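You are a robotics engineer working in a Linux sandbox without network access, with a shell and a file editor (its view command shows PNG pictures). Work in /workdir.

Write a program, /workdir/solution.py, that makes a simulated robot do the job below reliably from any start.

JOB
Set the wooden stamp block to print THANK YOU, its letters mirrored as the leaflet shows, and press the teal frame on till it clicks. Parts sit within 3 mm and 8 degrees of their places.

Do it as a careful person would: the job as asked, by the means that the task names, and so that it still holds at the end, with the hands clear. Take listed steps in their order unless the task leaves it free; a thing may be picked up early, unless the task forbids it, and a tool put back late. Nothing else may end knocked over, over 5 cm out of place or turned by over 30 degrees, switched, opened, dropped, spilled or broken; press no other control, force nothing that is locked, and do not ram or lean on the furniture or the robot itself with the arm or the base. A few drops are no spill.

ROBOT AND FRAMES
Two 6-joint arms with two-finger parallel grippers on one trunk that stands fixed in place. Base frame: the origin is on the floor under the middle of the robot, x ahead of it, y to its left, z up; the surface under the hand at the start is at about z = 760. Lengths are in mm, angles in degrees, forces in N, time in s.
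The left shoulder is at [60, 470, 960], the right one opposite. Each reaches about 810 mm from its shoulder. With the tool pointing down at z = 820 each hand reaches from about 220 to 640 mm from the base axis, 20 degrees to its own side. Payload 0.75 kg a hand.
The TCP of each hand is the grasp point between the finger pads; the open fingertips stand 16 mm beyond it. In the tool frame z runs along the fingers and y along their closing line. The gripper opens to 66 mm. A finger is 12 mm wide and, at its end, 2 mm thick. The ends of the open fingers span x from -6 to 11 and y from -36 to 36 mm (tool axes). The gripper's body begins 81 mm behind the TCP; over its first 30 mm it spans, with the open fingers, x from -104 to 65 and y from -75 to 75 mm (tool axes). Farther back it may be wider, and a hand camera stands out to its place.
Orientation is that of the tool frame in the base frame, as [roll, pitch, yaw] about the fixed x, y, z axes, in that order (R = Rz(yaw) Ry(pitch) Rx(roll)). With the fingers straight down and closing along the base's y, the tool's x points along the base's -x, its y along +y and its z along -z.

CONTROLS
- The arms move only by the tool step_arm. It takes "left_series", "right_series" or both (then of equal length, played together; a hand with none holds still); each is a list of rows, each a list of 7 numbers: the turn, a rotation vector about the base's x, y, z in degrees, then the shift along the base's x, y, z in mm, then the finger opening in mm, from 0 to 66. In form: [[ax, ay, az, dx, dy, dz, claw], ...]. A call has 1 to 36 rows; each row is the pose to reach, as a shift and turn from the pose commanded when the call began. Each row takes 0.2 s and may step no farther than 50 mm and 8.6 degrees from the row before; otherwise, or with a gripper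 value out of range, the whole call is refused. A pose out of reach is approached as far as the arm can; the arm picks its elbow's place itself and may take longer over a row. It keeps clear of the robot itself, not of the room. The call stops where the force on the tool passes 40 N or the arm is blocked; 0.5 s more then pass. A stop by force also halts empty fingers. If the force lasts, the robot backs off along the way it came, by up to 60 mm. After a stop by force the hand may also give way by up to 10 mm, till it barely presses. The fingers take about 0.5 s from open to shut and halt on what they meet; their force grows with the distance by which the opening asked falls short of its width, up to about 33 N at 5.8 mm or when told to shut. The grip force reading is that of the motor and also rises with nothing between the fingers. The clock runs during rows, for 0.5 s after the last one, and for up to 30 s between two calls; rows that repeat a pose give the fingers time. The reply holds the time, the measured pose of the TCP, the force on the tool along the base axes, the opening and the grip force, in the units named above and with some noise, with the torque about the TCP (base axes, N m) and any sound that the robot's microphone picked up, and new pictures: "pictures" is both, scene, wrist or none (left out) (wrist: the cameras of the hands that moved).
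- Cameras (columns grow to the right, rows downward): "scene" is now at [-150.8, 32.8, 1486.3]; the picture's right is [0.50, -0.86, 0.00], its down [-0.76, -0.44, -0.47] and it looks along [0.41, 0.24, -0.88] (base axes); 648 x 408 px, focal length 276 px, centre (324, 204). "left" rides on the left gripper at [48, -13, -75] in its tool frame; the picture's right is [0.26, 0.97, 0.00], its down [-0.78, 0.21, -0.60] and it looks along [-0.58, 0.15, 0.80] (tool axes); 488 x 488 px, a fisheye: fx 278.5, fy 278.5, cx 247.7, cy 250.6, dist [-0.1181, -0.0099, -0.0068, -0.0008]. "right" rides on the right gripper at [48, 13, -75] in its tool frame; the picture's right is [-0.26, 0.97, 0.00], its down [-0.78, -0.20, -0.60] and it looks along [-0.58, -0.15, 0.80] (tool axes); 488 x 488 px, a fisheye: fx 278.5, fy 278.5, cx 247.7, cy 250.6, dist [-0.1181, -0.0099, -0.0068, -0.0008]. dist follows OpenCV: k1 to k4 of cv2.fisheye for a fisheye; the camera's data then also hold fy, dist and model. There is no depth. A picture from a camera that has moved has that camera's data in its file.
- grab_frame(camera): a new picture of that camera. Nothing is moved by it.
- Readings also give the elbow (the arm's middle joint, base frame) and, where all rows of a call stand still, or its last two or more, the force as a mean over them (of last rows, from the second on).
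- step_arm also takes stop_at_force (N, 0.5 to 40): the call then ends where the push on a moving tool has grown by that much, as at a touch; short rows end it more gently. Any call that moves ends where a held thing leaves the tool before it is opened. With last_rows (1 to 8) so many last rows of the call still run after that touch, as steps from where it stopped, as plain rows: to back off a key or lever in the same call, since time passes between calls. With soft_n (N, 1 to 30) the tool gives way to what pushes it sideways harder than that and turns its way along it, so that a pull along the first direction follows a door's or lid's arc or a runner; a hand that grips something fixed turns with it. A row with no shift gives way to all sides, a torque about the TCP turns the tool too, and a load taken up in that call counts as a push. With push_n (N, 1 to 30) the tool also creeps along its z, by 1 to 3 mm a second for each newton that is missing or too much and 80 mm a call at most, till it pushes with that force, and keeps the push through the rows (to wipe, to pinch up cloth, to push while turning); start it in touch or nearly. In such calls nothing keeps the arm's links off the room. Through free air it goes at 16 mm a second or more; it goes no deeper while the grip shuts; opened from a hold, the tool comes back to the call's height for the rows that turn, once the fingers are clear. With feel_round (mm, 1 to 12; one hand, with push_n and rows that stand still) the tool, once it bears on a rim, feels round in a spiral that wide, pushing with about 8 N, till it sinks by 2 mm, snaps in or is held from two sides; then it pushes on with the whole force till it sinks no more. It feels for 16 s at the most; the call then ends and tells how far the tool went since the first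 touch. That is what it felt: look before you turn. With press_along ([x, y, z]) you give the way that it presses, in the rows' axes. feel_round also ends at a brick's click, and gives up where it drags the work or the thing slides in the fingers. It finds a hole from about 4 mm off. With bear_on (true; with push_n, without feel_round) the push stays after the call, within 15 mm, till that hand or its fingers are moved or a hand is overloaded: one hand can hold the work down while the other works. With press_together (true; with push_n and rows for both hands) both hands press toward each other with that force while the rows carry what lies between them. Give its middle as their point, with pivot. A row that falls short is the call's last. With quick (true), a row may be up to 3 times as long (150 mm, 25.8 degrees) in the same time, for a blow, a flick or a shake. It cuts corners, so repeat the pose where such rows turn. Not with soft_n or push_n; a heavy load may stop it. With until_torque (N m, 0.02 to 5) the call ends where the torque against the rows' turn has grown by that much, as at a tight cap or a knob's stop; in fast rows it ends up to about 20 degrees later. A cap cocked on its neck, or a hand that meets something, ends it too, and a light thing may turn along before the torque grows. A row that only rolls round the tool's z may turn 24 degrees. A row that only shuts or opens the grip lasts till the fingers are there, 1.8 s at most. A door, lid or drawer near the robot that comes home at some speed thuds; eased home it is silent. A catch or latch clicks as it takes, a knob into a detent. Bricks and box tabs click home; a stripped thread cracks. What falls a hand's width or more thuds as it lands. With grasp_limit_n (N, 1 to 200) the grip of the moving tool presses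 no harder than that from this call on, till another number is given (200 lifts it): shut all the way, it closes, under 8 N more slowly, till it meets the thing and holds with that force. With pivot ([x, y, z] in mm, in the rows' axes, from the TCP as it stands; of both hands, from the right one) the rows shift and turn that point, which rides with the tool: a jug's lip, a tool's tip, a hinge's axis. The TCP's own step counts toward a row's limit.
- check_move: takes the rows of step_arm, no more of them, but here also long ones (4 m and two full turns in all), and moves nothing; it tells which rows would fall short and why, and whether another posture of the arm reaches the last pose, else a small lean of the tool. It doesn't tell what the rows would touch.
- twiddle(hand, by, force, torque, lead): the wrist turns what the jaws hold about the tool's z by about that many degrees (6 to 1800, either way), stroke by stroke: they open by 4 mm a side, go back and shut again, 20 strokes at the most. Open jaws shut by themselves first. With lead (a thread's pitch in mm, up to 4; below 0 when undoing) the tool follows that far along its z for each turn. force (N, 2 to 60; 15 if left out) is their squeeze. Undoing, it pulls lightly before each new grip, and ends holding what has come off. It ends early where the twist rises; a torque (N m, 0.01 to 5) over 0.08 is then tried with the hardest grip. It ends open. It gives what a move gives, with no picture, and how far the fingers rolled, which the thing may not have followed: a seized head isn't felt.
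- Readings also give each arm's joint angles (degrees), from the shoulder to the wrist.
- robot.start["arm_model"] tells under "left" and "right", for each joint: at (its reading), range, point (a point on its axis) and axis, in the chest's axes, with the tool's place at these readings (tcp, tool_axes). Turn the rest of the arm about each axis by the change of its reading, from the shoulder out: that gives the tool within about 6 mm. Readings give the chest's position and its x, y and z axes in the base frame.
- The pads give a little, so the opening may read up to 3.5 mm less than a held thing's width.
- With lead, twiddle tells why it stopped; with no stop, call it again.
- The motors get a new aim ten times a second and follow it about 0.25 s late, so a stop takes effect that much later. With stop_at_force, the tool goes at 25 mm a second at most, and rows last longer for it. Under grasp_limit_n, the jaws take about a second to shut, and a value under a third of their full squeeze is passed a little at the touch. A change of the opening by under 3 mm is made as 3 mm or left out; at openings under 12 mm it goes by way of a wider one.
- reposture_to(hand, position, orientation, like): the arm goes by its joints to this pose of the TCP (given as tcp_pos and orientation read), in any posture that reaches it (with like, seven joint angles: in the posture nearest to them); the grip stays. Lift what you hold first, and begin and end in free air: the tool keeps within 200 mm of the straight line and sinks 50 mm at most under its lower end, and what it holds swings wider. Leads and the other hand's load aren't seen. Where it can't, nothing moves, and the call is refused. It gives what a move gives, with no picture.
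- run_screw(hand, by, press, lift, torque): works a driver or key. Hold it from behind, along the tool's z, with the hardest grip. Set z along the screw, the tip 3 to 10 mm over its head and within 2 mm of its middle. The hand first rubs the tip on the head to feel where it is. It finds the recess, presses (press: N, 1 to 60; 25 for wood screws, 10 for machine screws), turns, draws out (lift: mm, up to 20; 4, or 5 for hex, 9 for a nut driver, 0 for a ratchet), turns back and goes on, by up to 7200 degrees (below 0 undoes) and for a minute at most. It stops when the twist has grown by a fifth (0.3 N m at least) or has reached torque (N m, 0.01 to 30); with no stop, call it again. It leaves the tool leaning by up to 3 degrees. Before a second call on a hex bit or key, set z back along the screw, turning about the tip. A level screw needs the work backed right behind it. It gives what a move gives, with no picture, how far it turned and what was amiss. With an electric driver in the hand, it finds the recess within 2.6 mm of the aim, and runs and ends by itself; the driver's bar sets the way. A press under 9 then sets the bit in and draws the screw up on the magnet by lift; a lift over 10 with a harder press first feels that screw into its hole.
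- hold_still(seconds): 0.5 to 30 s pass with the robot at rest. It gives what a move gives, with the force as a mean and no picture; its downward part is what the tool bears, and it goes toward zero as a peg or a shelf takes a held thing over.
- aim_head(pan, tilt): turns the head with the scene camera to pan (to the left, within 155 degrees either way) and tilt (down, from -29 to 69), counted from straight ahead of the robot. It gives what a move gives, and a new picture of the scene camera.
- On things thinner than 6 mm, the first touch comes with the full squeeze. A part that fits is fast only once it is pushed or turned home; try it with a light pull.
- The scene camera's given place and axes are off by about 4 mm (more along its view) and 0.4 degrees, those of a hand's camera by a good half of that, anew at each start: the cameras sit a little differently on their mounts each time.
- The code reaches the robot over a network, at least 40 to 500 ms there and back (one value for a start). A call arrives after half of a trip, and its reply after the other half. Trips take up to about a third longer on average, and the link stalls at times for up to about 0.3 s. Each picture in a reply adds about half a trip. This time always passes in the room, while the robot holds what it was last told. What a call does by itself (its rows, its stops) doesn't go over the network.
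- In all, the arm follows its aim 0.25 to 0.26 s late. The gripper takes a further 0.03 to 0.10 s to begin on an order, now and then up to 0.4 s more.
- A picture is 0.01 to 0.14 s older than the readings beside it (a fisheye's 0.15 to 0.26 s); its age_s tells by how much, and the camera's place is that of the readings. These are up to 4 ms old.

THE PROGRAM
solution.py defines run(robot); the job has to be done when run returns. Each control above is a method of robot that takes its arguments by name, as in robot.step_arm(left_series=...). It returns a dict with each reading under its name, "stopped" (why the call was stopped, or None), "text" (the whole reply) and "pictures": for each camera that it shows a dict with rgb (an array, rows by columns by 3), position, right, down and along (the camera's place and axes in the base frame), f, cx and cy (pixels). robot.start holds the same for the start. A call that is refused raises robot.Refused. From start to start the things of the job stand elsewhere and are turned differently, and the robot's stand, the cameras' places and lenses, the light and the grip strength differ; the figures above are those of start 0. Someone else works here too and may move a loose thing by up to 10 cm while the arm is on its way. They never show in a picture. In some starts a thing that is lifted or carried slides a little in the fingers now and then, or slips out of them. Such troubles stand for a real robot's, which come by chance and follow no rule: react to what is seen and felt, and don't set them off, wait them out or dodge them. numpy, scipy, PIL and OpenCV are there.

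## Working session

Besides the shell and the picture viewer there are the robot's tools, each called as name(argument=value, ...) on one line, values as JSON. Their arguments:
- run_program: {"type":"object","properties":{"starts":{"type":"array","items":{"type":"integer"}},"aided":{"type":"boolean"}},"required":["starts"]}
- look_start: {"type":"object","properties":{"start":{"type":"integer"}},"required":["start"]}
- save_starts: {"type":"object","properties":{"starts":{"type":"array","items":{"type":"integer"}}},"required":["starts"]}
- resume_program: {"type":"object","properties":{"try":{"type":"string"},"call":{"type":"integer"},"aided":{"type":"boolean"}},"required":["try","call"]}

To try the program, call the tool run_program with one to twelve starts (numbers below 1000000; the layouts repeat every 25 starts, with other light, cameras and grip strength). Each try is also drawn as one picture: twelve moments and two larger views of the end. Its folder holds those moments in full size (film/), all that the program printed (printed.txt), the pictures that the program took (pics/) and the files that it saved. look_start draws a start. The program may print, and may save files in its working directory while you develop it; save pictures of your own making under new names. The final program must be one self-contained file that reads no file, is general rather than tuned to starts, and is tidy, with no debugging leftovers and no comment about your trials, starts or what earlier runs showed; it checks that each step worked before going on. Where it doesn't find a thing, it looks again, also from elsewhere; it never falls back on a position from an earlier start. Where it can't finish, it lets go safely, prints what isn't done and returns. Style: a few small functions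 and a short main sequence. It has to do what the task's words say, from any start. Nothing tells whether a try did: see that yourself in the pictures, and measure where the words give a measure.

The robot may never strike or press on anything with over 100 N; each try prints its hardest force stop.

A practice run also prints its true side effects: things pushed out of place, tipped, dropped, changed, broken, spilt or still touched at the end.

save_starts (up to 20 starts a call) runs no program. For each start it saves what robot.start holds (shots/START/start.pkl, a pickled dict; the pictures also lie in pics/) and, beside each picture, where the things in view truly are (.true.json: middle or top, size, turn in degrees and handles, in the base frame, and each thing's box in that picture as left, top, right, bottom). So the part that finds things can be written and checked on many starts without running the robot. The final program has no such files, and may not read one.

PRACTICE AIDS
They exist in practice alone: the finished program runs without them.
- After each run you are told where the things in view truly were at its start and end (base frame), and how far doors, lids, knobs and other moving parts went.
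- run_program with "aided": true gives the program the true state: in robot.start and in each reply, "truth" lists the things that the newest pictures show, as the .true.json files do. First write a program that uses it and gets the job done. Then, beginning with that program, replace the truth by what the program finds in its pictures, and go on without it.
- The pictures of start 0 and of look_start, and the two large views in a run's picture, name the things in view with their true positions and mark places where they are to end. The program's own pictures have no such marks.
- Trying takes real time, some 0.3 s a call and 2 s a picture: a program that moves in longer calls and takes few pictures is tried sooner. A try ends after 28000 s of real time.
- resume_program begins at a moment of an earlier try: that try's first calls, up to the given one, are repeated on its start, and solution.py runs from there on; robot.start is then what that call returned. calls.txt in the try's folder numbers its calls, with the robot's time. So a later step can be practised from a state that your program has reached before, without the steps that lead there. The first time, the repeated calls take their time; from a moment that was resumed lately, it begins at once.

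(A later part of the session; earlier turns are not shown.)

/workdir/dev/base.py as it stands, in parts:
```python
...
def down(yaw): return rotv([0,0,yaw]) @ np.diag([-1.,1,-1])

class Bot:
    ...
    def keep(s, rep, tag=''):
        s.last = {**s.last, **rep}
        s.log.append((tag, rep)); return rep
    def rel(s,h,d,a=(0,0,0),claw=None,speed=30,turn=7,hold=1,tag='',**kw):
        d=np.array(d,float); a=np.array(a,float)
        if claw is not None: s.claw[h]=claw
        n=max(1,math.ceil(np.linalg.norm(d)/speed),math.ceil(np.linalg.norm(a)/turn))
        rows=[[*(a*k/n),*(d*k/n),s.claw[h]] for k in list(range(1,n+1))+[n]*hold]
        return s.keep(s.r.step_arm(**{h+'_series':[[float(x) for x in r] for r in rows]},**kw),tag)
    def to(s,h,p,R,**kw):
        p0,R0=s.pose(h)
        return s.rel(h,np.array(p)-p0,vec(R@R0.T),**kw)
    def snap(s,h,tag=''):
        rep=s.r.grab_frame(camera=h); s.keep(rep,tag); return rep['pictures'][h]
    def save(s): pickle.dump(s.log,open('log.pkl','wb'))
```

```bash
cd /workdir; ls runs/004_start0 runs/004_start0/pics; head -30 runs/004_start0/printed.txt; cat runs/004_start0/calls.txt | cut -c1-150 | tail -12; python3 -c "
import cv2,glob,numpy as np
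fs=sorted(glob.glob('runs/004_start0/pics/*left.png'))+sorted(glob.glob('runs/004_start0/pics/*right.png'))
ims=[cv2.imread(f) for f in fs]
print(fs)
while len(ims)%4: ims.append(ims[0]*0)
cv2.imwrite('/tmp/m.png',np.vstack([np.hstack(ims[i:i+4]) for i in range(0,len(ims),4)]))
"
```

```text
runs/004_start0:
calls.txt
film
film.png
log.pkl
pics
printed.txt
solution.py

runs/004_start0/pics:
000_left.json
000_left.png
000_right.json
000_right.png
000_scene.json
000_scene.png
003_left.json
003_left.png
007_left.json
007_left.png
010_left.json
010_left.png
015_left.json
015_left.png
019_left.json
019_left.png
022_left.json
022_left.png
026_left.json
026_left.png
030_left.json
030_left.png
032_left.json
032_left.png
034_left.json
034_left.png
037_left.json
037_left.png
042_right.json
042_right.png
045_right.json
045_right.png
049_right.json
049_right.png
053_right.json
053_right.png
056_right.json
056_right.png
057_scene.json
057_scene.png
<class 'list'>
left [433.0, 173.4, 882.3] [180.0, 0.0, 179.9] [-14.2, 10.2, 0.1] [38.5, 29.1, 0.0, 82.5, 0.0, 68.4, 38.3] None
left [436.7, 170.6, 879.4] [180.0, 0.1, 179.9] [-13.9, 11.2, 0.3] [38.5, 30.1, 0.0, 81.5, 0.0, 68.4, 38.3] None
left [441.6, 170.1, 835.1] [-179.4, 0.6, -179.8] [1.9, -3.2, 6.2] [38.1, 34.0, 0.0, 83.9, 0.1, 61.3, 38.2] None
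left [438.8, 171.8, 830.3] [180.0, 0.0, -179.7] [3.3, -0.9, 4.5] [38.2, 34.4, 0.0, 84.3, 0.0, 61.3, 38.4] None
left [435.1, 171.8, 827.1] [-179.5, 0.0, 89.9] [-1.0, 2.4, 2.2] [38.4, 34.5, 0.0, 84.8, 0.3, 61.1, -51.9] None
left [434.5, 172.6, 827.1] [-179.3, -0.3, 90.0] [-12.1, 11.1, 1.0] [38.4, 34.5, 0.0, 84.8, 0.1, 61.5, -51.8] None
left [435.4, 169.3, 846.1] [177.7, 1.6, -90.4] [-5.3, 4.2, -1.5] [38.6, 34.5, 0.0, 80.7, 0.2, 67.5, 128.1] None
left [436.4, 170.1, 839.2] [179.0, 0.6, -90.2] [16.4, -13.7, -4.9] [38.5, 34.2, 0.0, 82.7, 0.2, 64.3, 128.2] None
left [435.6, 171.8, 876.4] [-179.8, -4.2, -179.6] [3.6, -3.9, -7.2] [37.3, 32.2, 0.0, 78.6, 2.9, 72.4, 36.6] None
left [441.3, 171.2, 882.7] [-179.4, 0.2, 179.9] [17.9, -13.2, -1.2] [37.9, 30.2, 0.0, 80.7, 0.5, 68.6, 37.6] None
left [368.3, 416.6, 853.6] [-178.8, 0.5, 179.8] [14.2, -2.4, -4.1] [9.1, 5.2, 0.0, 126.6, 1.5, 47.5, 7.9] None
left [372.2, 420.7, 850.0] [-179.5, 1.7, -179.9] [1.9, -1.3, 6.7] [8.9, 5.7, 0.0, 126.9, 0.3, 45.7, 8.8] None
left [368.0, 420.9, 828.5] [179.7, -0.1, -122.3] [-1.3, -0.7, 4.7] [9.0, 9.3, 0.0, 127.4, 0.1, 43.6, 66.6] None
left [367.9, 420.7, 828.4] [179.6, 0.1, -121.7] [-2.2, 2.4, 5.2] [9.2, 9.3, 0.0, 127.4, -0.2, 43.7, 67.7] None
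left [364.7, 419.5, 889.8] [179.9, -2.1, -179.6] [1.5, 1.3, -9.3] [9.2, 1.7, 0.0, 122.6, 0.4, 57.9, 9.4] None
left [368.2, 419.5, 898.9] [-180.0, -0.4, 179.8] [0.2, 1.8, -8.8] [9.2, 0.2, 0.0, 122.2, 0.1, 58.0, 8.9] None
clock: 35.9
left_tcp_pos: [368.2, 419.5, 898.9]
left_orientation: [-180.0, -0.4, 179.8]
left_wrist_force: [0.2, 1.8, -8.8]
left_moment: [-0.07, 0.22, 0.03]
left_opening: 66.0
left_grasp_force: 0.0
left_joint angles: [9.2, 0.2, 0.0, 122.2, 0.1, 58.0, 8.9]
left_elbow: [119.9, 459.9, 1260.0]
right_tcp_pos: [393.1, -141.1, 976.4]
right_orientation: [-179.6, -0.6, -179.9]
right_wrist_force: [0.2, 2.6, -0.5]
right_moment: [-0.05, -0.03, -0.03]
36 51.0 s step_arm
37 51.3 s grab_frame
38 54.9 s step_arm
39 56.0 s step_arm
40 56.2 s grab_frame
41 61.0 s step_arm
42 61.9 s step_arm
43 62.1 s grab_frame
44 63.1 s step_arm
45 64.1 s step_arm
46 64.3 s grab_frame
47 65.9 s aim_head
['runs/004_start0/pics/000_left.png', 'runs/004_start0/pics/003_left.png', 'runs/004_start0/pics/007_left.png', 'runs/004_start0/pics/010_left.png', 'runs/004_start0/pics/015_left.png', 'runs/004_start0/pics/019_left.png', 'runs/004_start0/pics/022_left.png', 'runs/004_start0/pics/026_left.png', 'runs/004_start0/pics/030_left.png', 'runs/004_start0/pics/032_left.png', 'runs/004_start0/pics/034_left.png', 'runs/004_start0/pics/037_left.png', 'runs/004_start0/pics/000_right.png', 'runs/004_start0/pics/042_right.png', 'runs/004_start0/pics/045_right.png', 'runs/004_start0/pics/049_right.png', 'runs/004_start0/pics/053_right.png', 'runs/004_start0/pics/056_right.png']
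```

View /tmp/m.png

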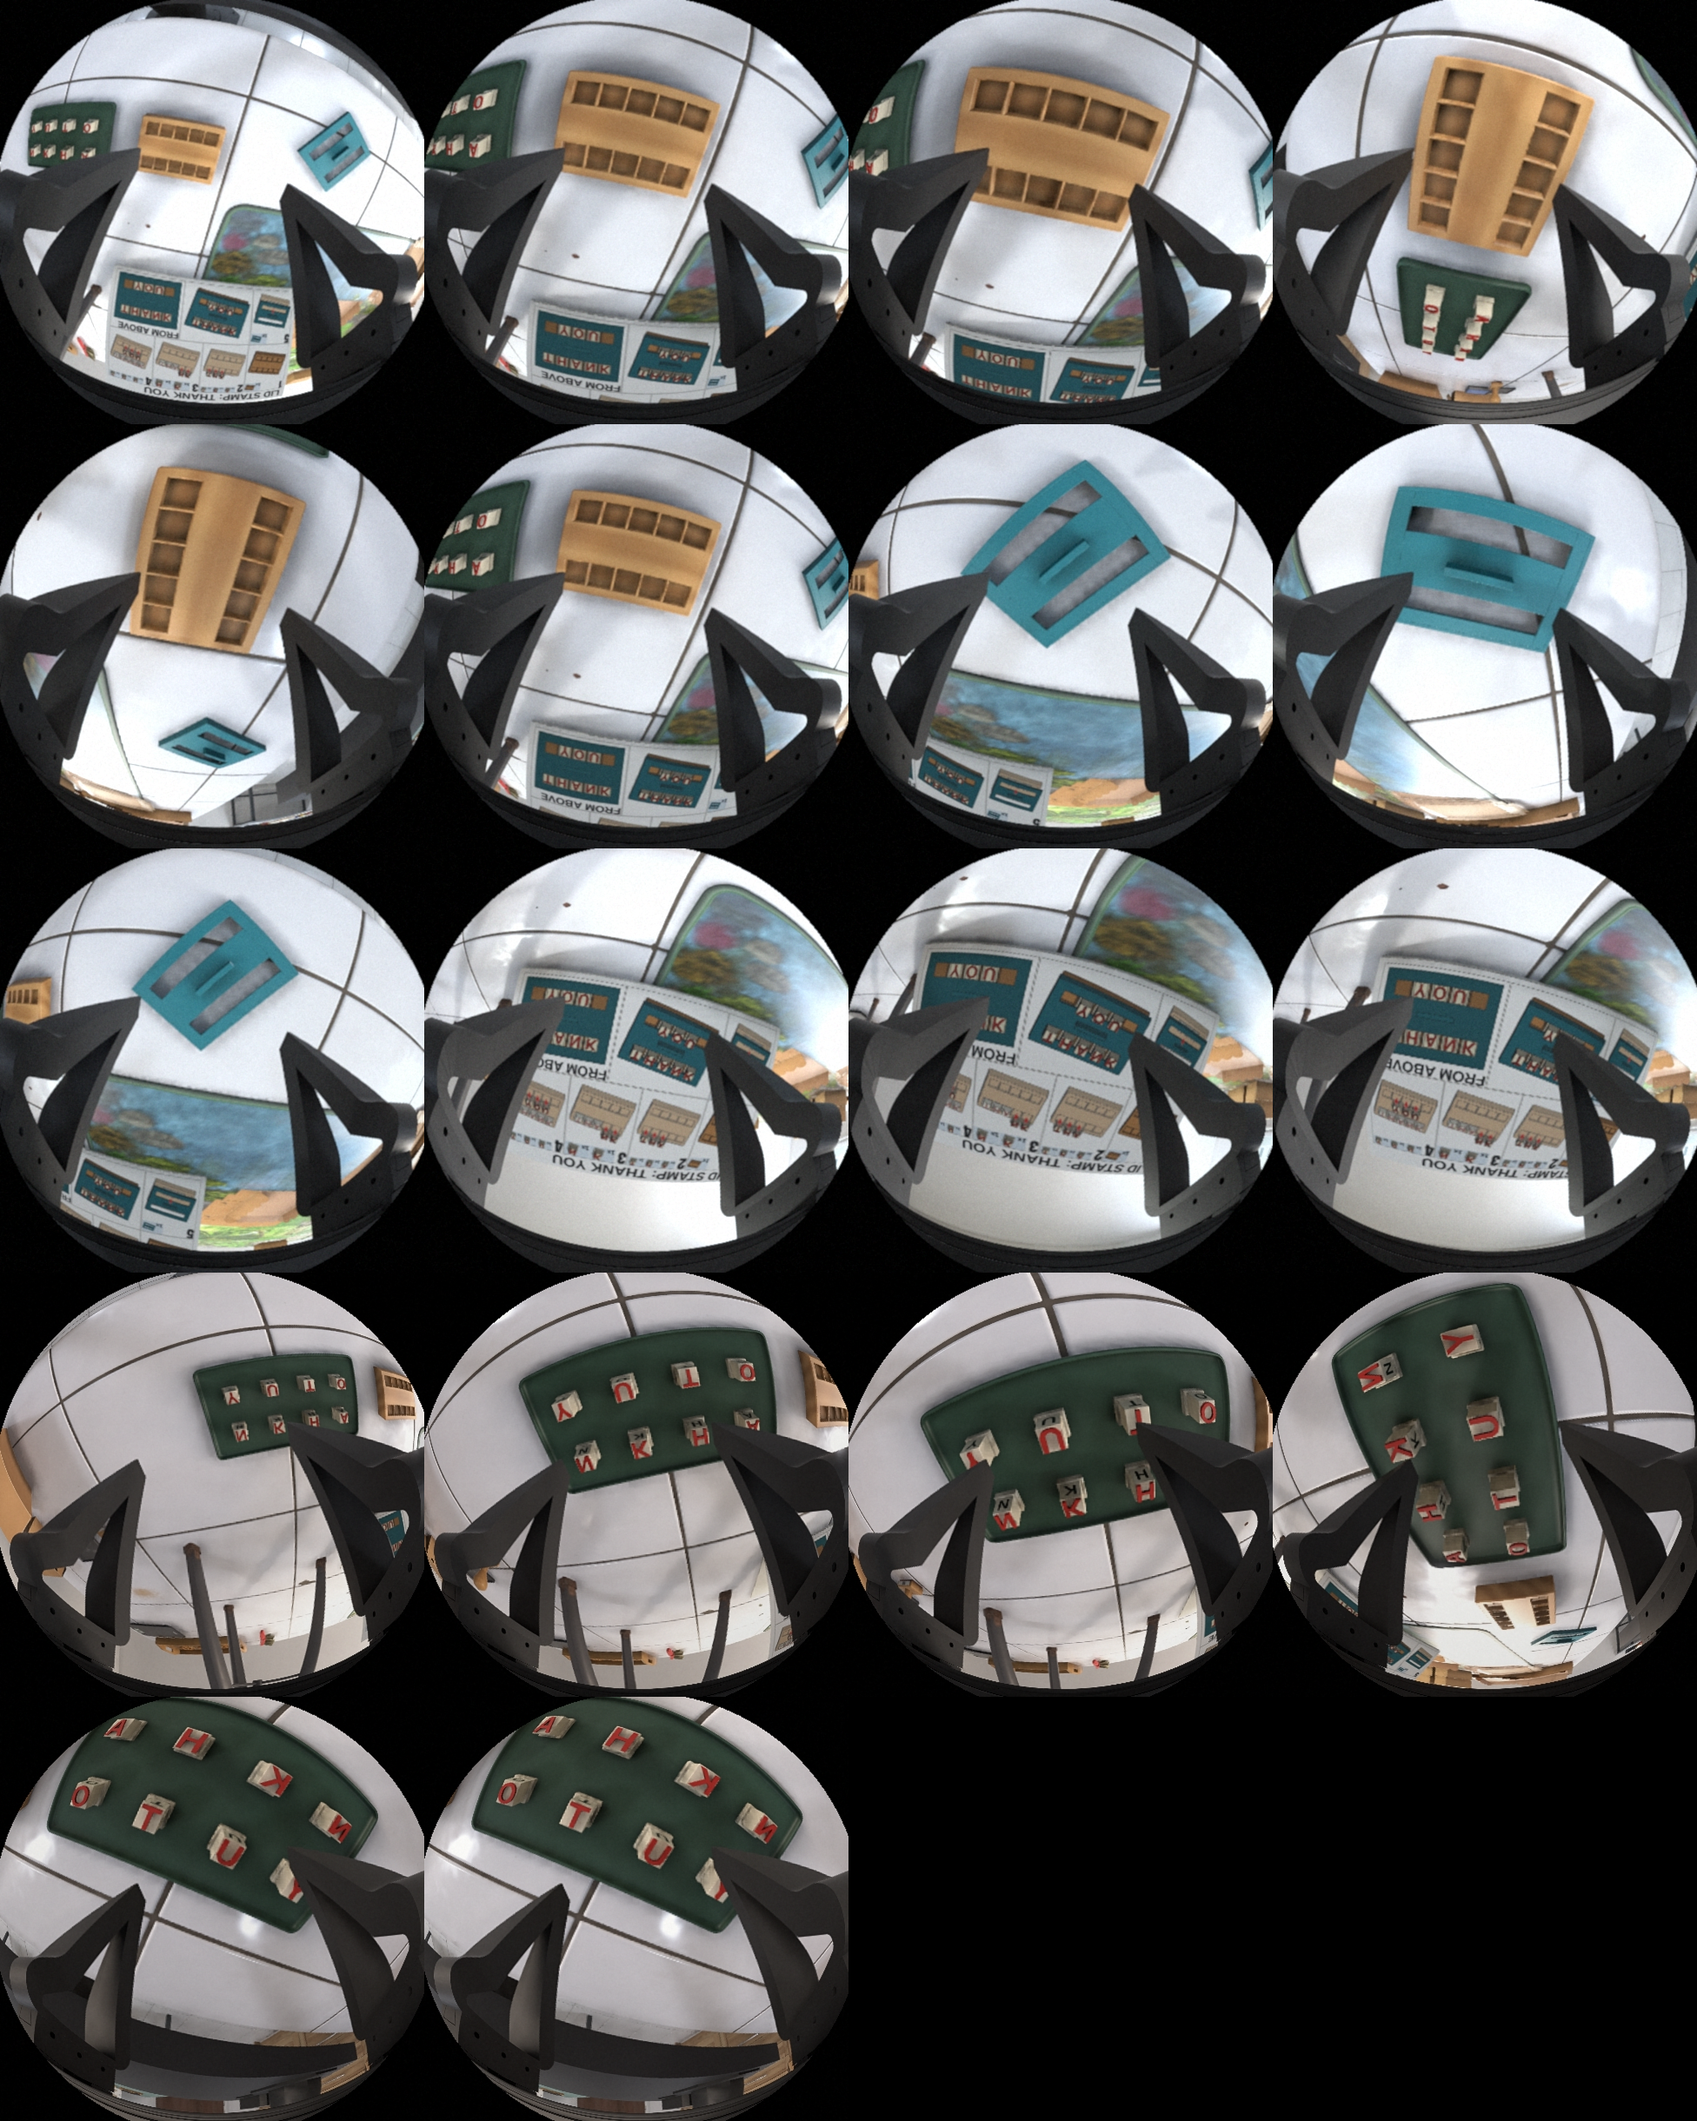

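```bash
cd /workdir; python3 -c "
import cv2,glob,numpy as np
P='runs/004_start0/pics/'
def crop(f,x0,y0,x1,y1,s,rot=False):
    im=cv2.imread(P+f)[y0:y1,x0:x1]
    im=cv2.resize(im,None,fx=s,fy=s,interpolation=cv2.INTER_CUBIC)
    return im[::-1,::-1] if rot else im
cv2.imwrite('/tmp/a.png',crop('034_left.png',60,100,440,400,4,True))
cv2.imwrite('/tmp/b.png',np.hstack([crop('010_left.png',130,50,390,310,3.3),crop('022_left.png',120,30,380,290,3.3)]))
cv2.imwrite('/tmp/c.png',np.vstack([crop('045_right.png',100,110,440,300,4.5),crop('049_right.png',50,40,390,230,4.5)]))
"
```

```text
(no output)
```

View /tmp/a.png

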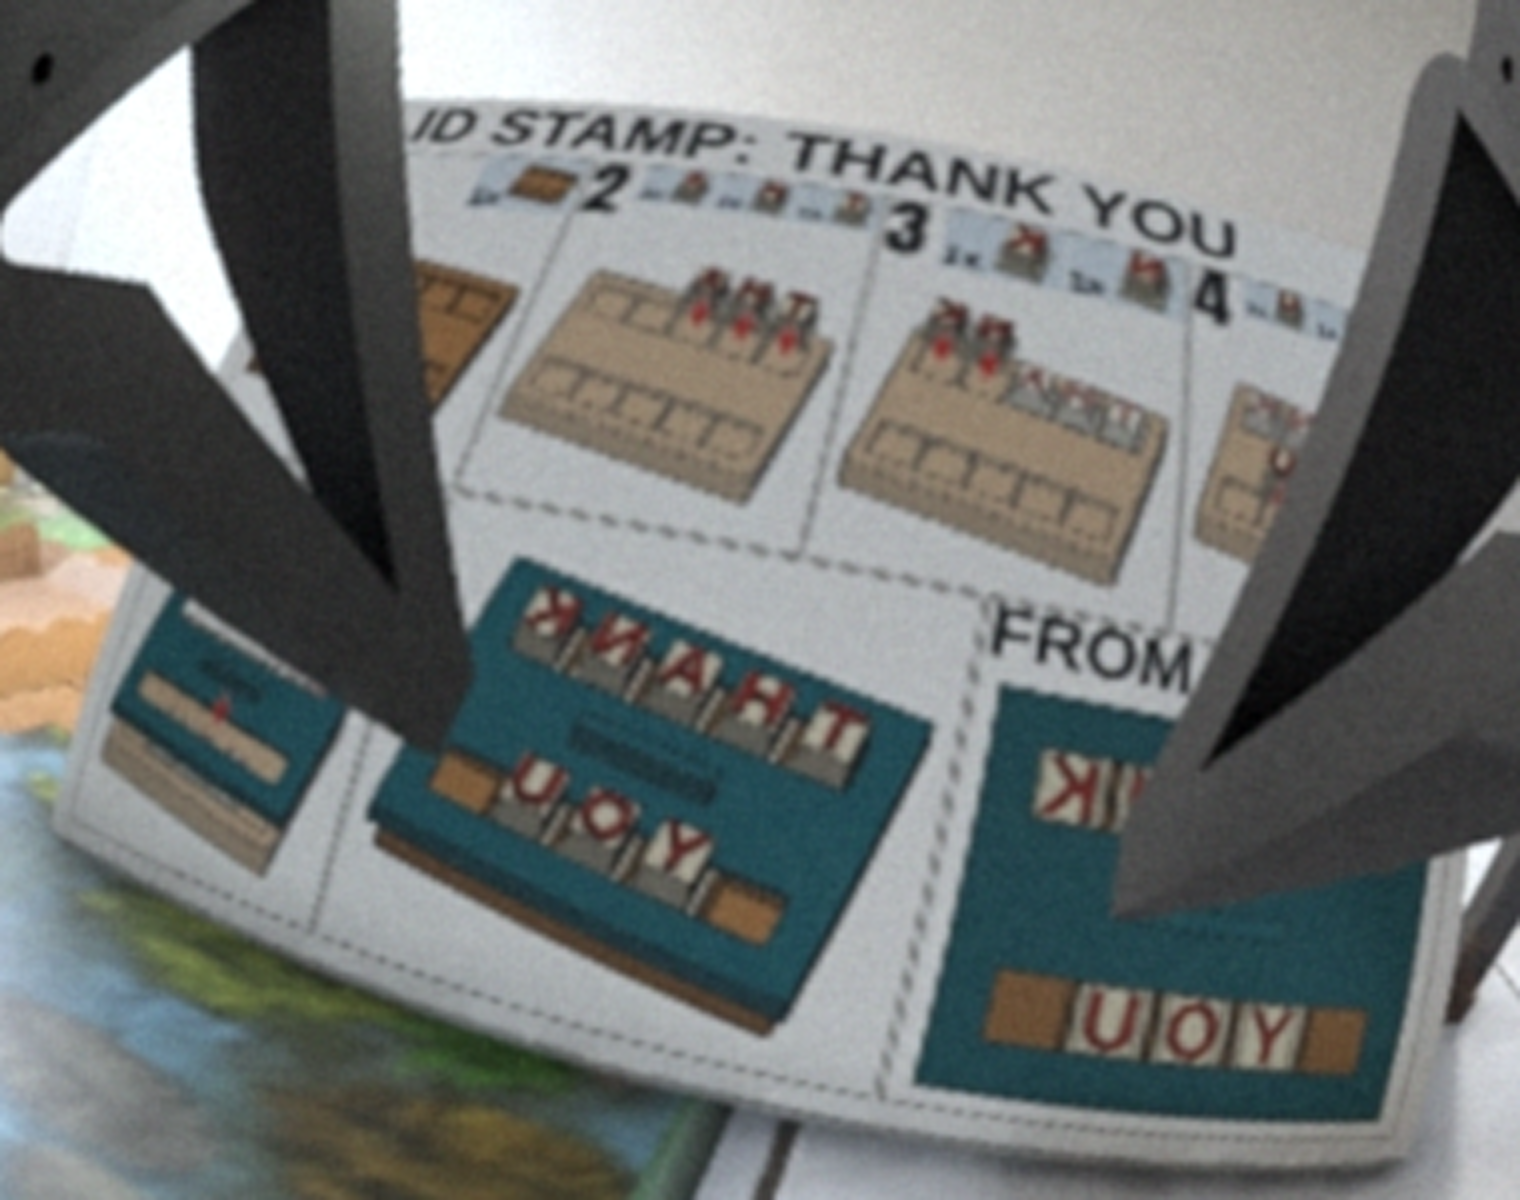

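View /tmp/b.png

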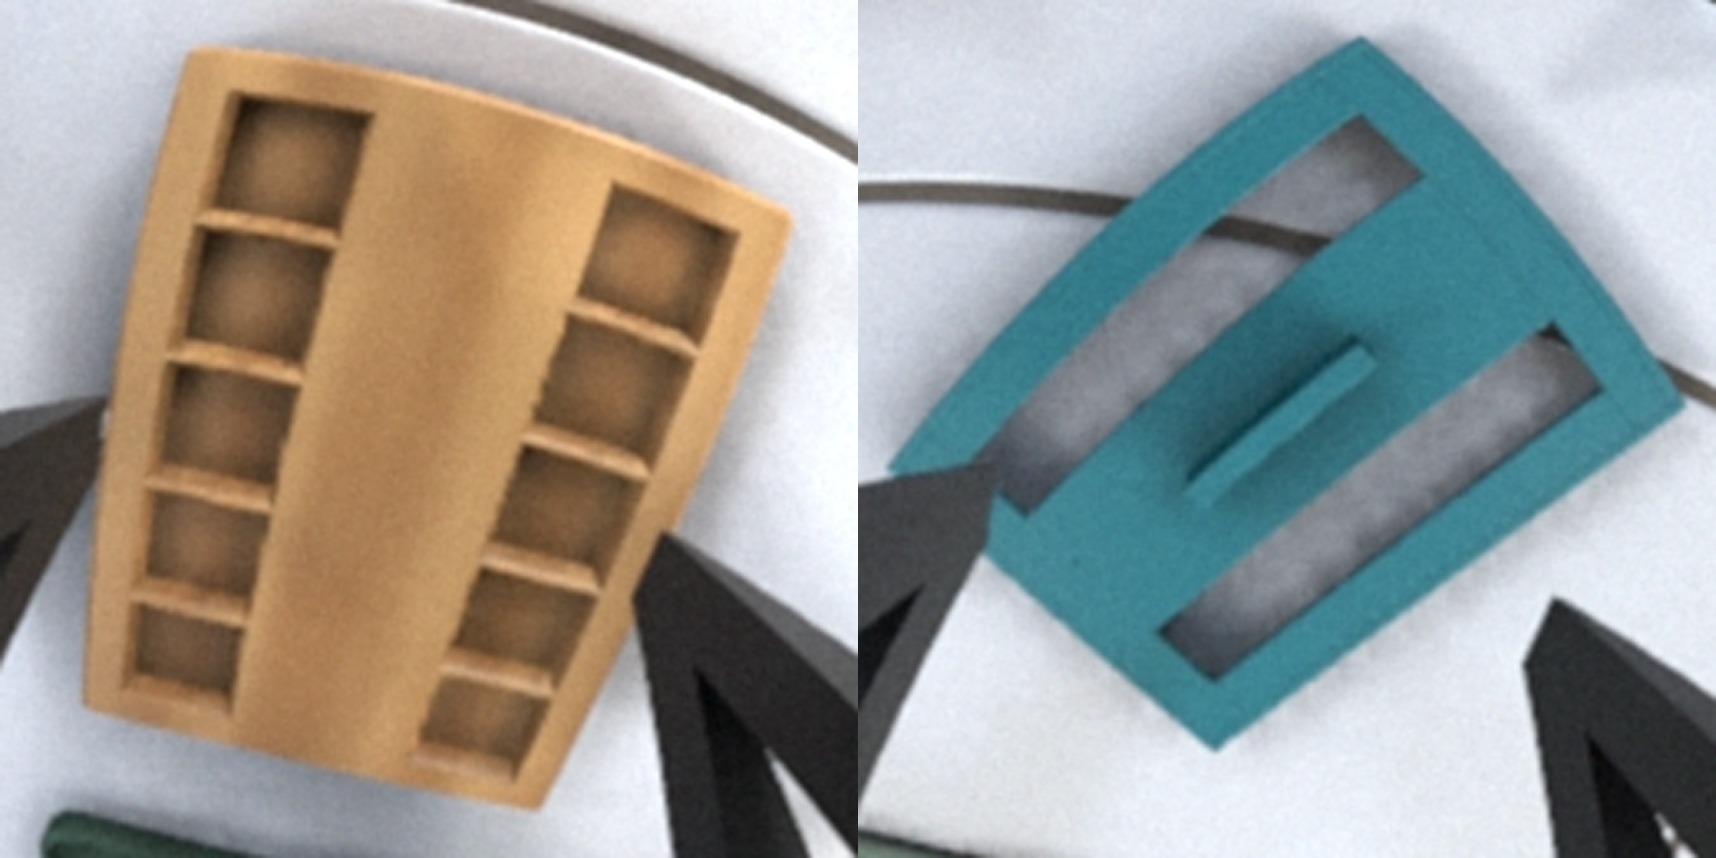

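View /tmp/c.png

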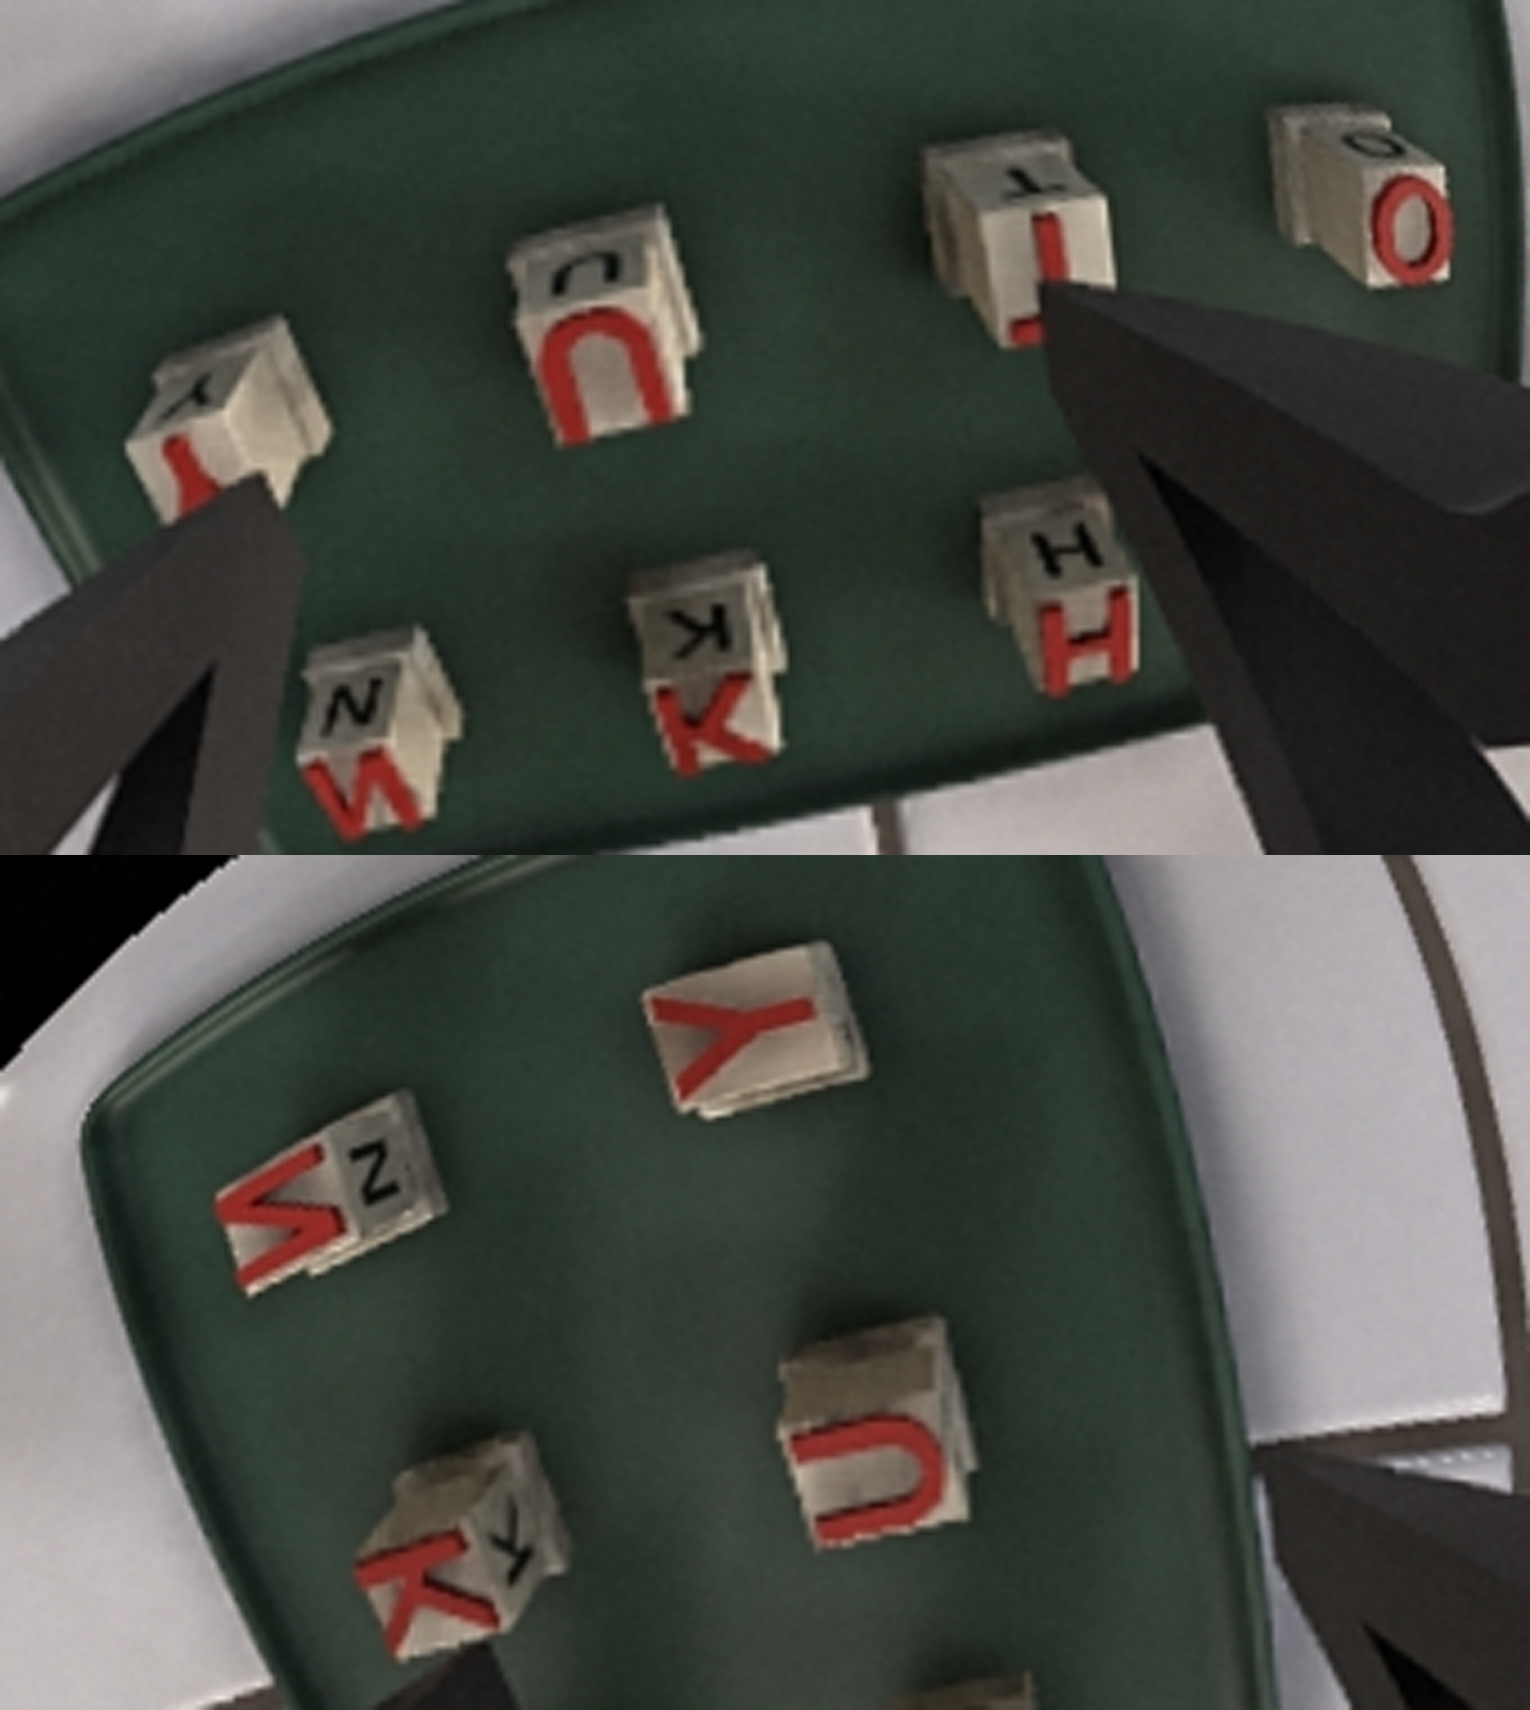

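```bash
cd /workdir; cat > dev/tools.py <<'EOF'
import pickle, json, glob, sys, os
import numpy as np, cv2
from scipy.spatial.transform import Rotation as Rot
from scipy.optimize import least_squares
np.set_printoptions(precision=2, suppress=True, linewidth=170)
def load(path):
    d=json.load(open(path.replace('.png','.json'))); d={k:(np.array(v) if isinstance(v,list) else v) for k,v in d.items()}
    d['rgb']=cv2.imread(path)[:,:,::-1].copy(); return d
def camRT(p):
    R=np.column_stack([p['right'],p['down'],p['along']]); u,_,v=np.linalg.svd(R); return u@v, np.array(p['position'],float)
def proj(p,X):
    X=np.asarray(X,float); r=np.hypot(X[...,0],X[...,1])+1e-12
    if 'dist' not in p: return np.stack([p['f']*X[...,0]/X[...,2]+p['cx'],p['f']*X[...,1]/X[...,2]+p['cy']],-1)
    t=np.arctan2(r,X[...,2]); k=p['dist']; t2=t*t
    td=t*(1+t2*(k[0]+t2*(k[1]+t2*(k[2]+t2*k[3]))))
    return np.stack([p['f']*td*X[...,0]/r+p['cx'],p['fy']*td*X[...,1]/r+p['cy']],-1)
def pnp(p,X,uv,R0,t0):
    def f(x): return (proj(p,X@(Rot.from_rotvec(x[:3]).as_matrix()@R0).T+t0+x[3:])-uv).ravel()
    s=least_squares(f,np.zeros(6)); return Rot.from_rotvec(s.x[:3]).as_matrix()@R0,t0+s.x[3:],np.abs(s.fun).max()
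def rectify(p,R,t,w,h,s,z=0):
    xs=np.arange(-w,w,1/s); ys=np.arange(h,-h,-1/s); X,Y=np.meshgrid(xs,ys)
    uv=proj(p,np.stack([X,Y,X*0+z],-1)@R.T+t).astype(np.float32)
    return cv2.remap(p['rgb'],uv[...,0],uv[...,1],cv2.INTER_CUBIC)
def Rz(a): return Rot.from_euler('z',a,degrees=True).as_matrix()
def grid(im,w,h,s,step=10):
    im=im.copy()
    for x in range(-int(w//step)*step,int(w)+1,step):
        c=int(round((x+w)*s)); im[::6,max(0,min(c,im.shape[1]-1))]=(0,0,255); cv2.putText(im,str(x),(c+2,12),0,0.4,(0,0,255))
    for y in range(-int(h//step)*step,int(h)+1,step):
        c=int(round((h-y)*s)); im[max(0,min(c,im.shape[0]-1)),::6]=(0,0,255); cv2.putText(im,str(y),(2,c-2),0,0.4,(0,0,255))
    return im
def wr(f,im): cv2.imwrite(f,np.ascontiguousarray(im[:,:,::-1]))
EOF
cat > /tmp/t.py <<'EOF'
import sys; sys.path.insert(0,'/workdir/dev')
from tools import *
P='runs/004_start0/pics/'
p=load(P+'010_left.png'); Rc,tc=camRT(p)
R0=Rc.T@Rz(-90); t0=Rc.T@(np.array([437,171,784])-tc)
X=np.array([[-59,-44,0],[59,-44,0],[59,44,0],[-59,44,0]],float)
print(proj(p,X@R0.T+t0))
uv=np.array([[188,48],[83,708],[540,808],[795,210]])/3.3+[130,50]-0.35
R,t,e=pnp(p,X,uv,R0,t0); print(e,t-t0,Rot.from_matrix(R0.T@R).as_rotvec(degrees=True))
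a=grid(rectify(p,R,t,68,52,10),68,52,10)
p=load(P+'022_left.png'); Rc,tc=camRT(p)
R0=Rc.T@Rz(148); t0=Rc.T@(np.array([369,420,769])-tc)
X=np.array([[-62.5,-47.5,0],[62.5,-47.5,0],[62.5,47.5,0],[-62.5,47.5,0]],float)
pr=proj(p,X@R0.T+t0);print(pr)
uv=np.array([[1362-858,37],[1685-858,403],[1216-858,750],[888-858,468]])/3.3+[120,30]-0.35
uv=uv[[np.argmin(np.linalg.norm(uv-q,axis=1)) for q in pr]]
R,t,e=pnp(p,X,uv,R0,t0); print(e,t-t0,Rot.from_matrix(R0.T@R).as_rotvec(degrees=True))
b=grid(rectify(p,R,t,68,52,10),68,52,10)
wr('/tmp/a.png',np.vstack([a,b]))
EOF
python3 /tmp/t.py
```

```text
[[190.64  57.4 ]
 [153.97 266.1 ]
 [296.99 295.95]
 [377.32 112.99]]
0.6012568759485788 [-2.2  -0.57  4.74] [1.57 0.27 0.68]
[[228.73 255.62]
 [372.12 150.27]
 [271.3   36.78]
 [126.91 171.17]]
0.37455751932422743 [ 0.36 -0.43  3.54] [-1.12  1.56 -0.5 ]
```

View /tmp/a.png

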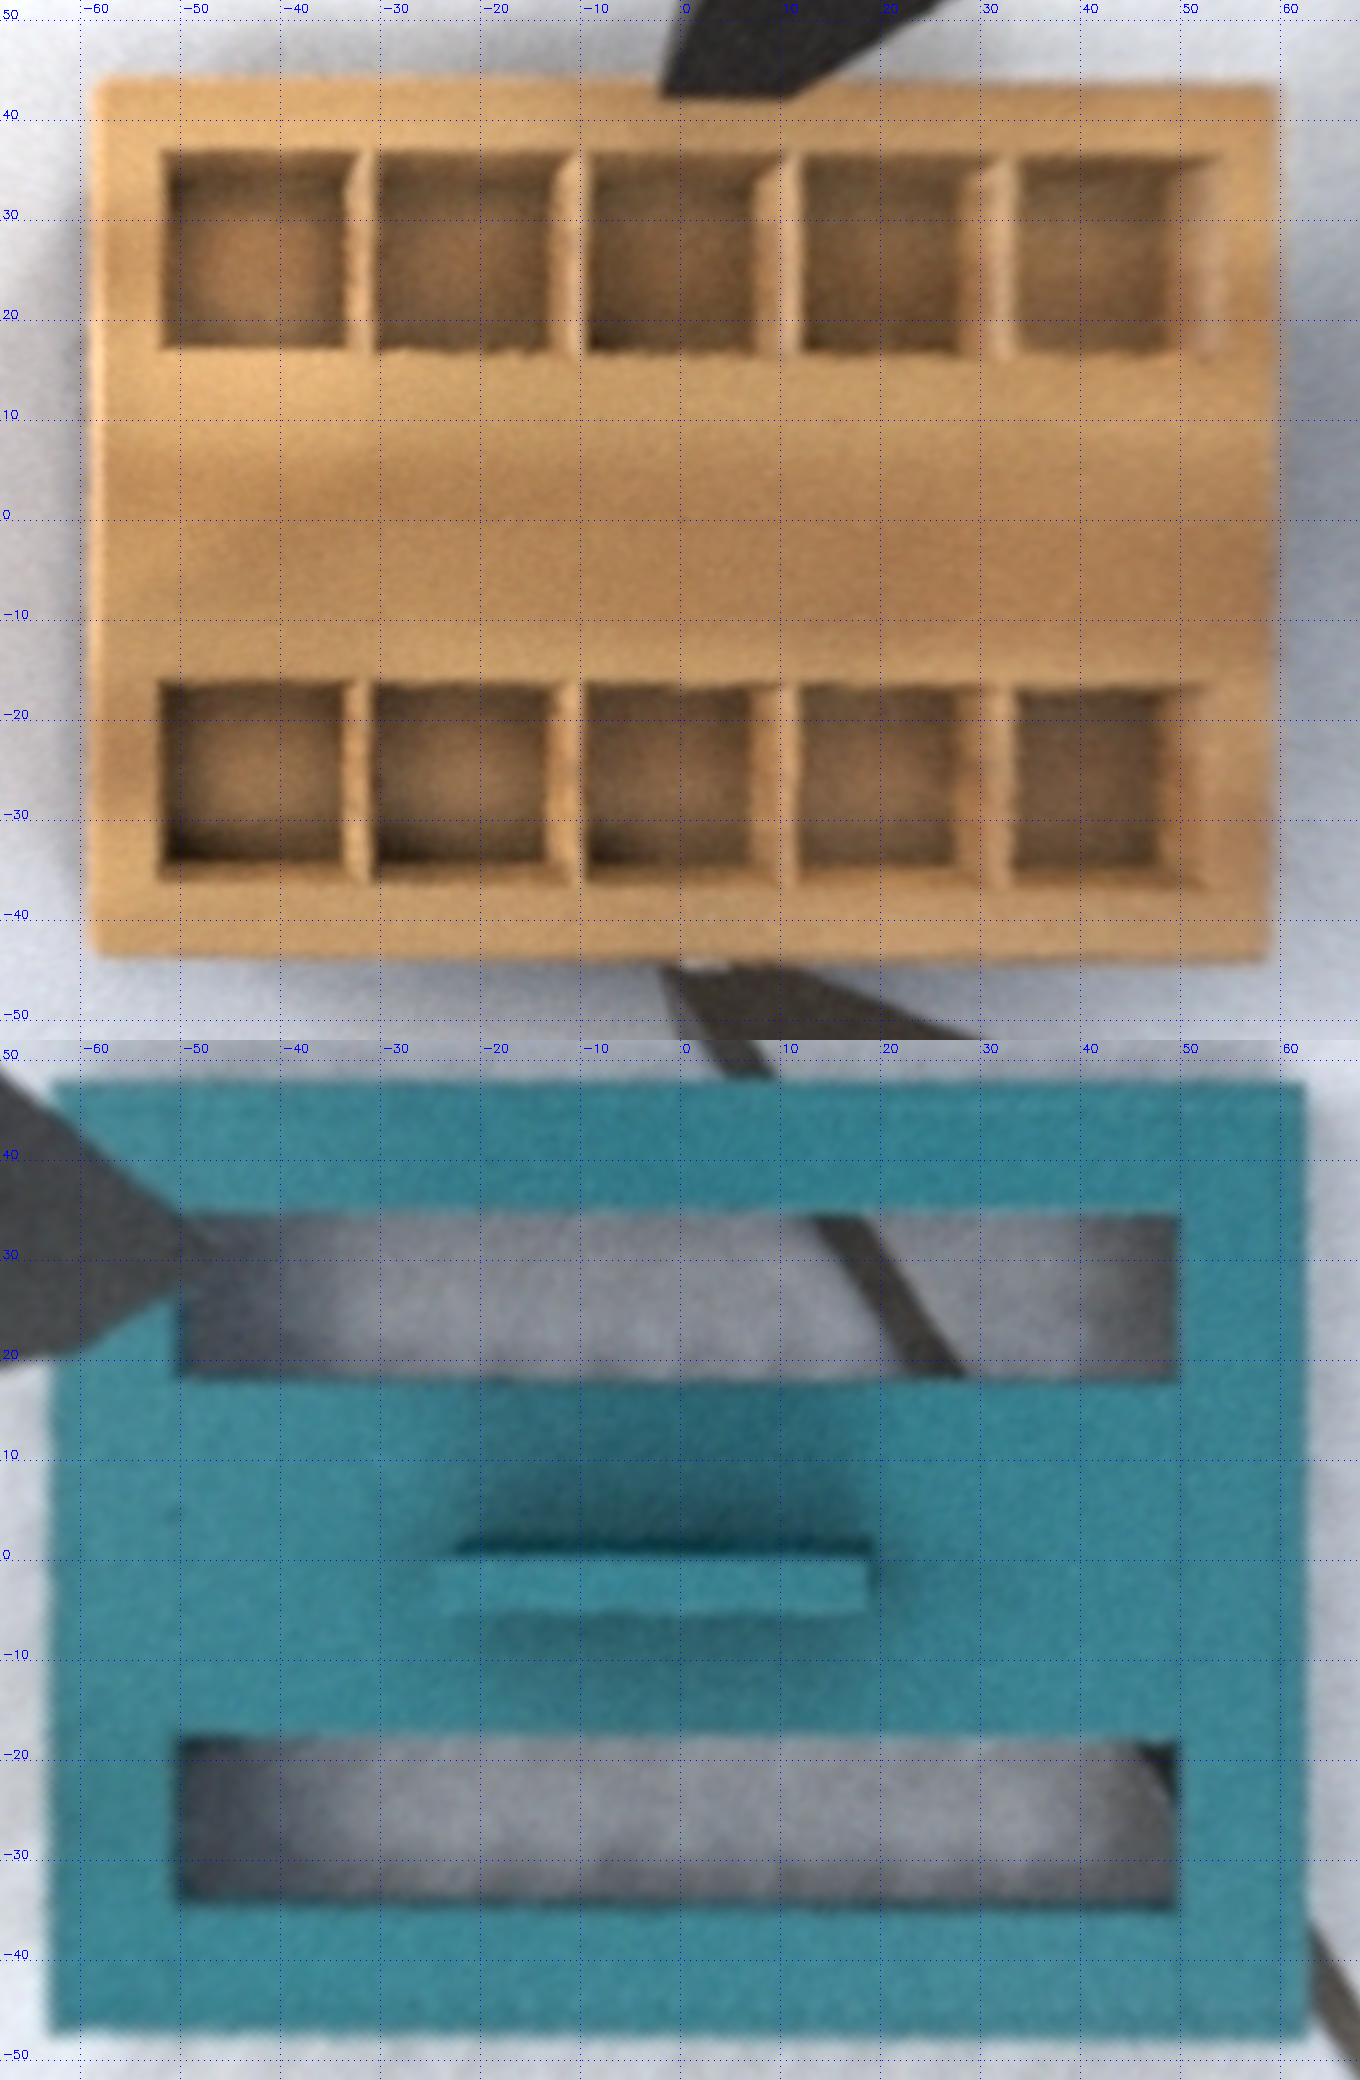

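```bash
cd /workdir; cat > dev/e2.py <<'EOF'
def run(robot):
    b=Bot(robot)
    T={t['name']:t for t in robot.start['truth']}
    B=T['wooden stamp block']; c=np.array(B['centre']); yaw=(B['yaw']+90)%180-90
    h='left'
    def show(t=''):
        print(t,b.last['clock'],b.last[h+'_tcp_pos'],b.last[h+'_orientation'],b.last[h+'_wrist_force'],b.last[h+'_moment'],b.last[h+'_joint angles'],b.last['stopped'])
    try:
        p=c+[0,0,70]
        b.to(h,p,down(yaw),claw=16); show('arrive')
        for i in range(4): b.keep(robot.hold_still(seconds=0.5)); show('hold')
        b.snap(h,'s')
        for ax in range(3):
            for sg,n in ((1,6),(-1,12),(1,6)):
                for i in range(n):
                    d=np.zeros(3); d[ax]=sg*1.0
                    b.rel(h,d,tag='step'); show(f'ax{ax} {sg}')
                    if i%2: b.snap(h,'s')
        for dy in (40,80,120,0,-40,-80,0):
            b.to(h,p+np.random.uniform(-15,15,3)*[1,1,0.3],down(yaw+dy)); show('yaw'); b.snap(h,'s')
    finally: b.save()
EOF
cat dev/base.py dev/e2.py > solution.py
```

```text
(no output)
```

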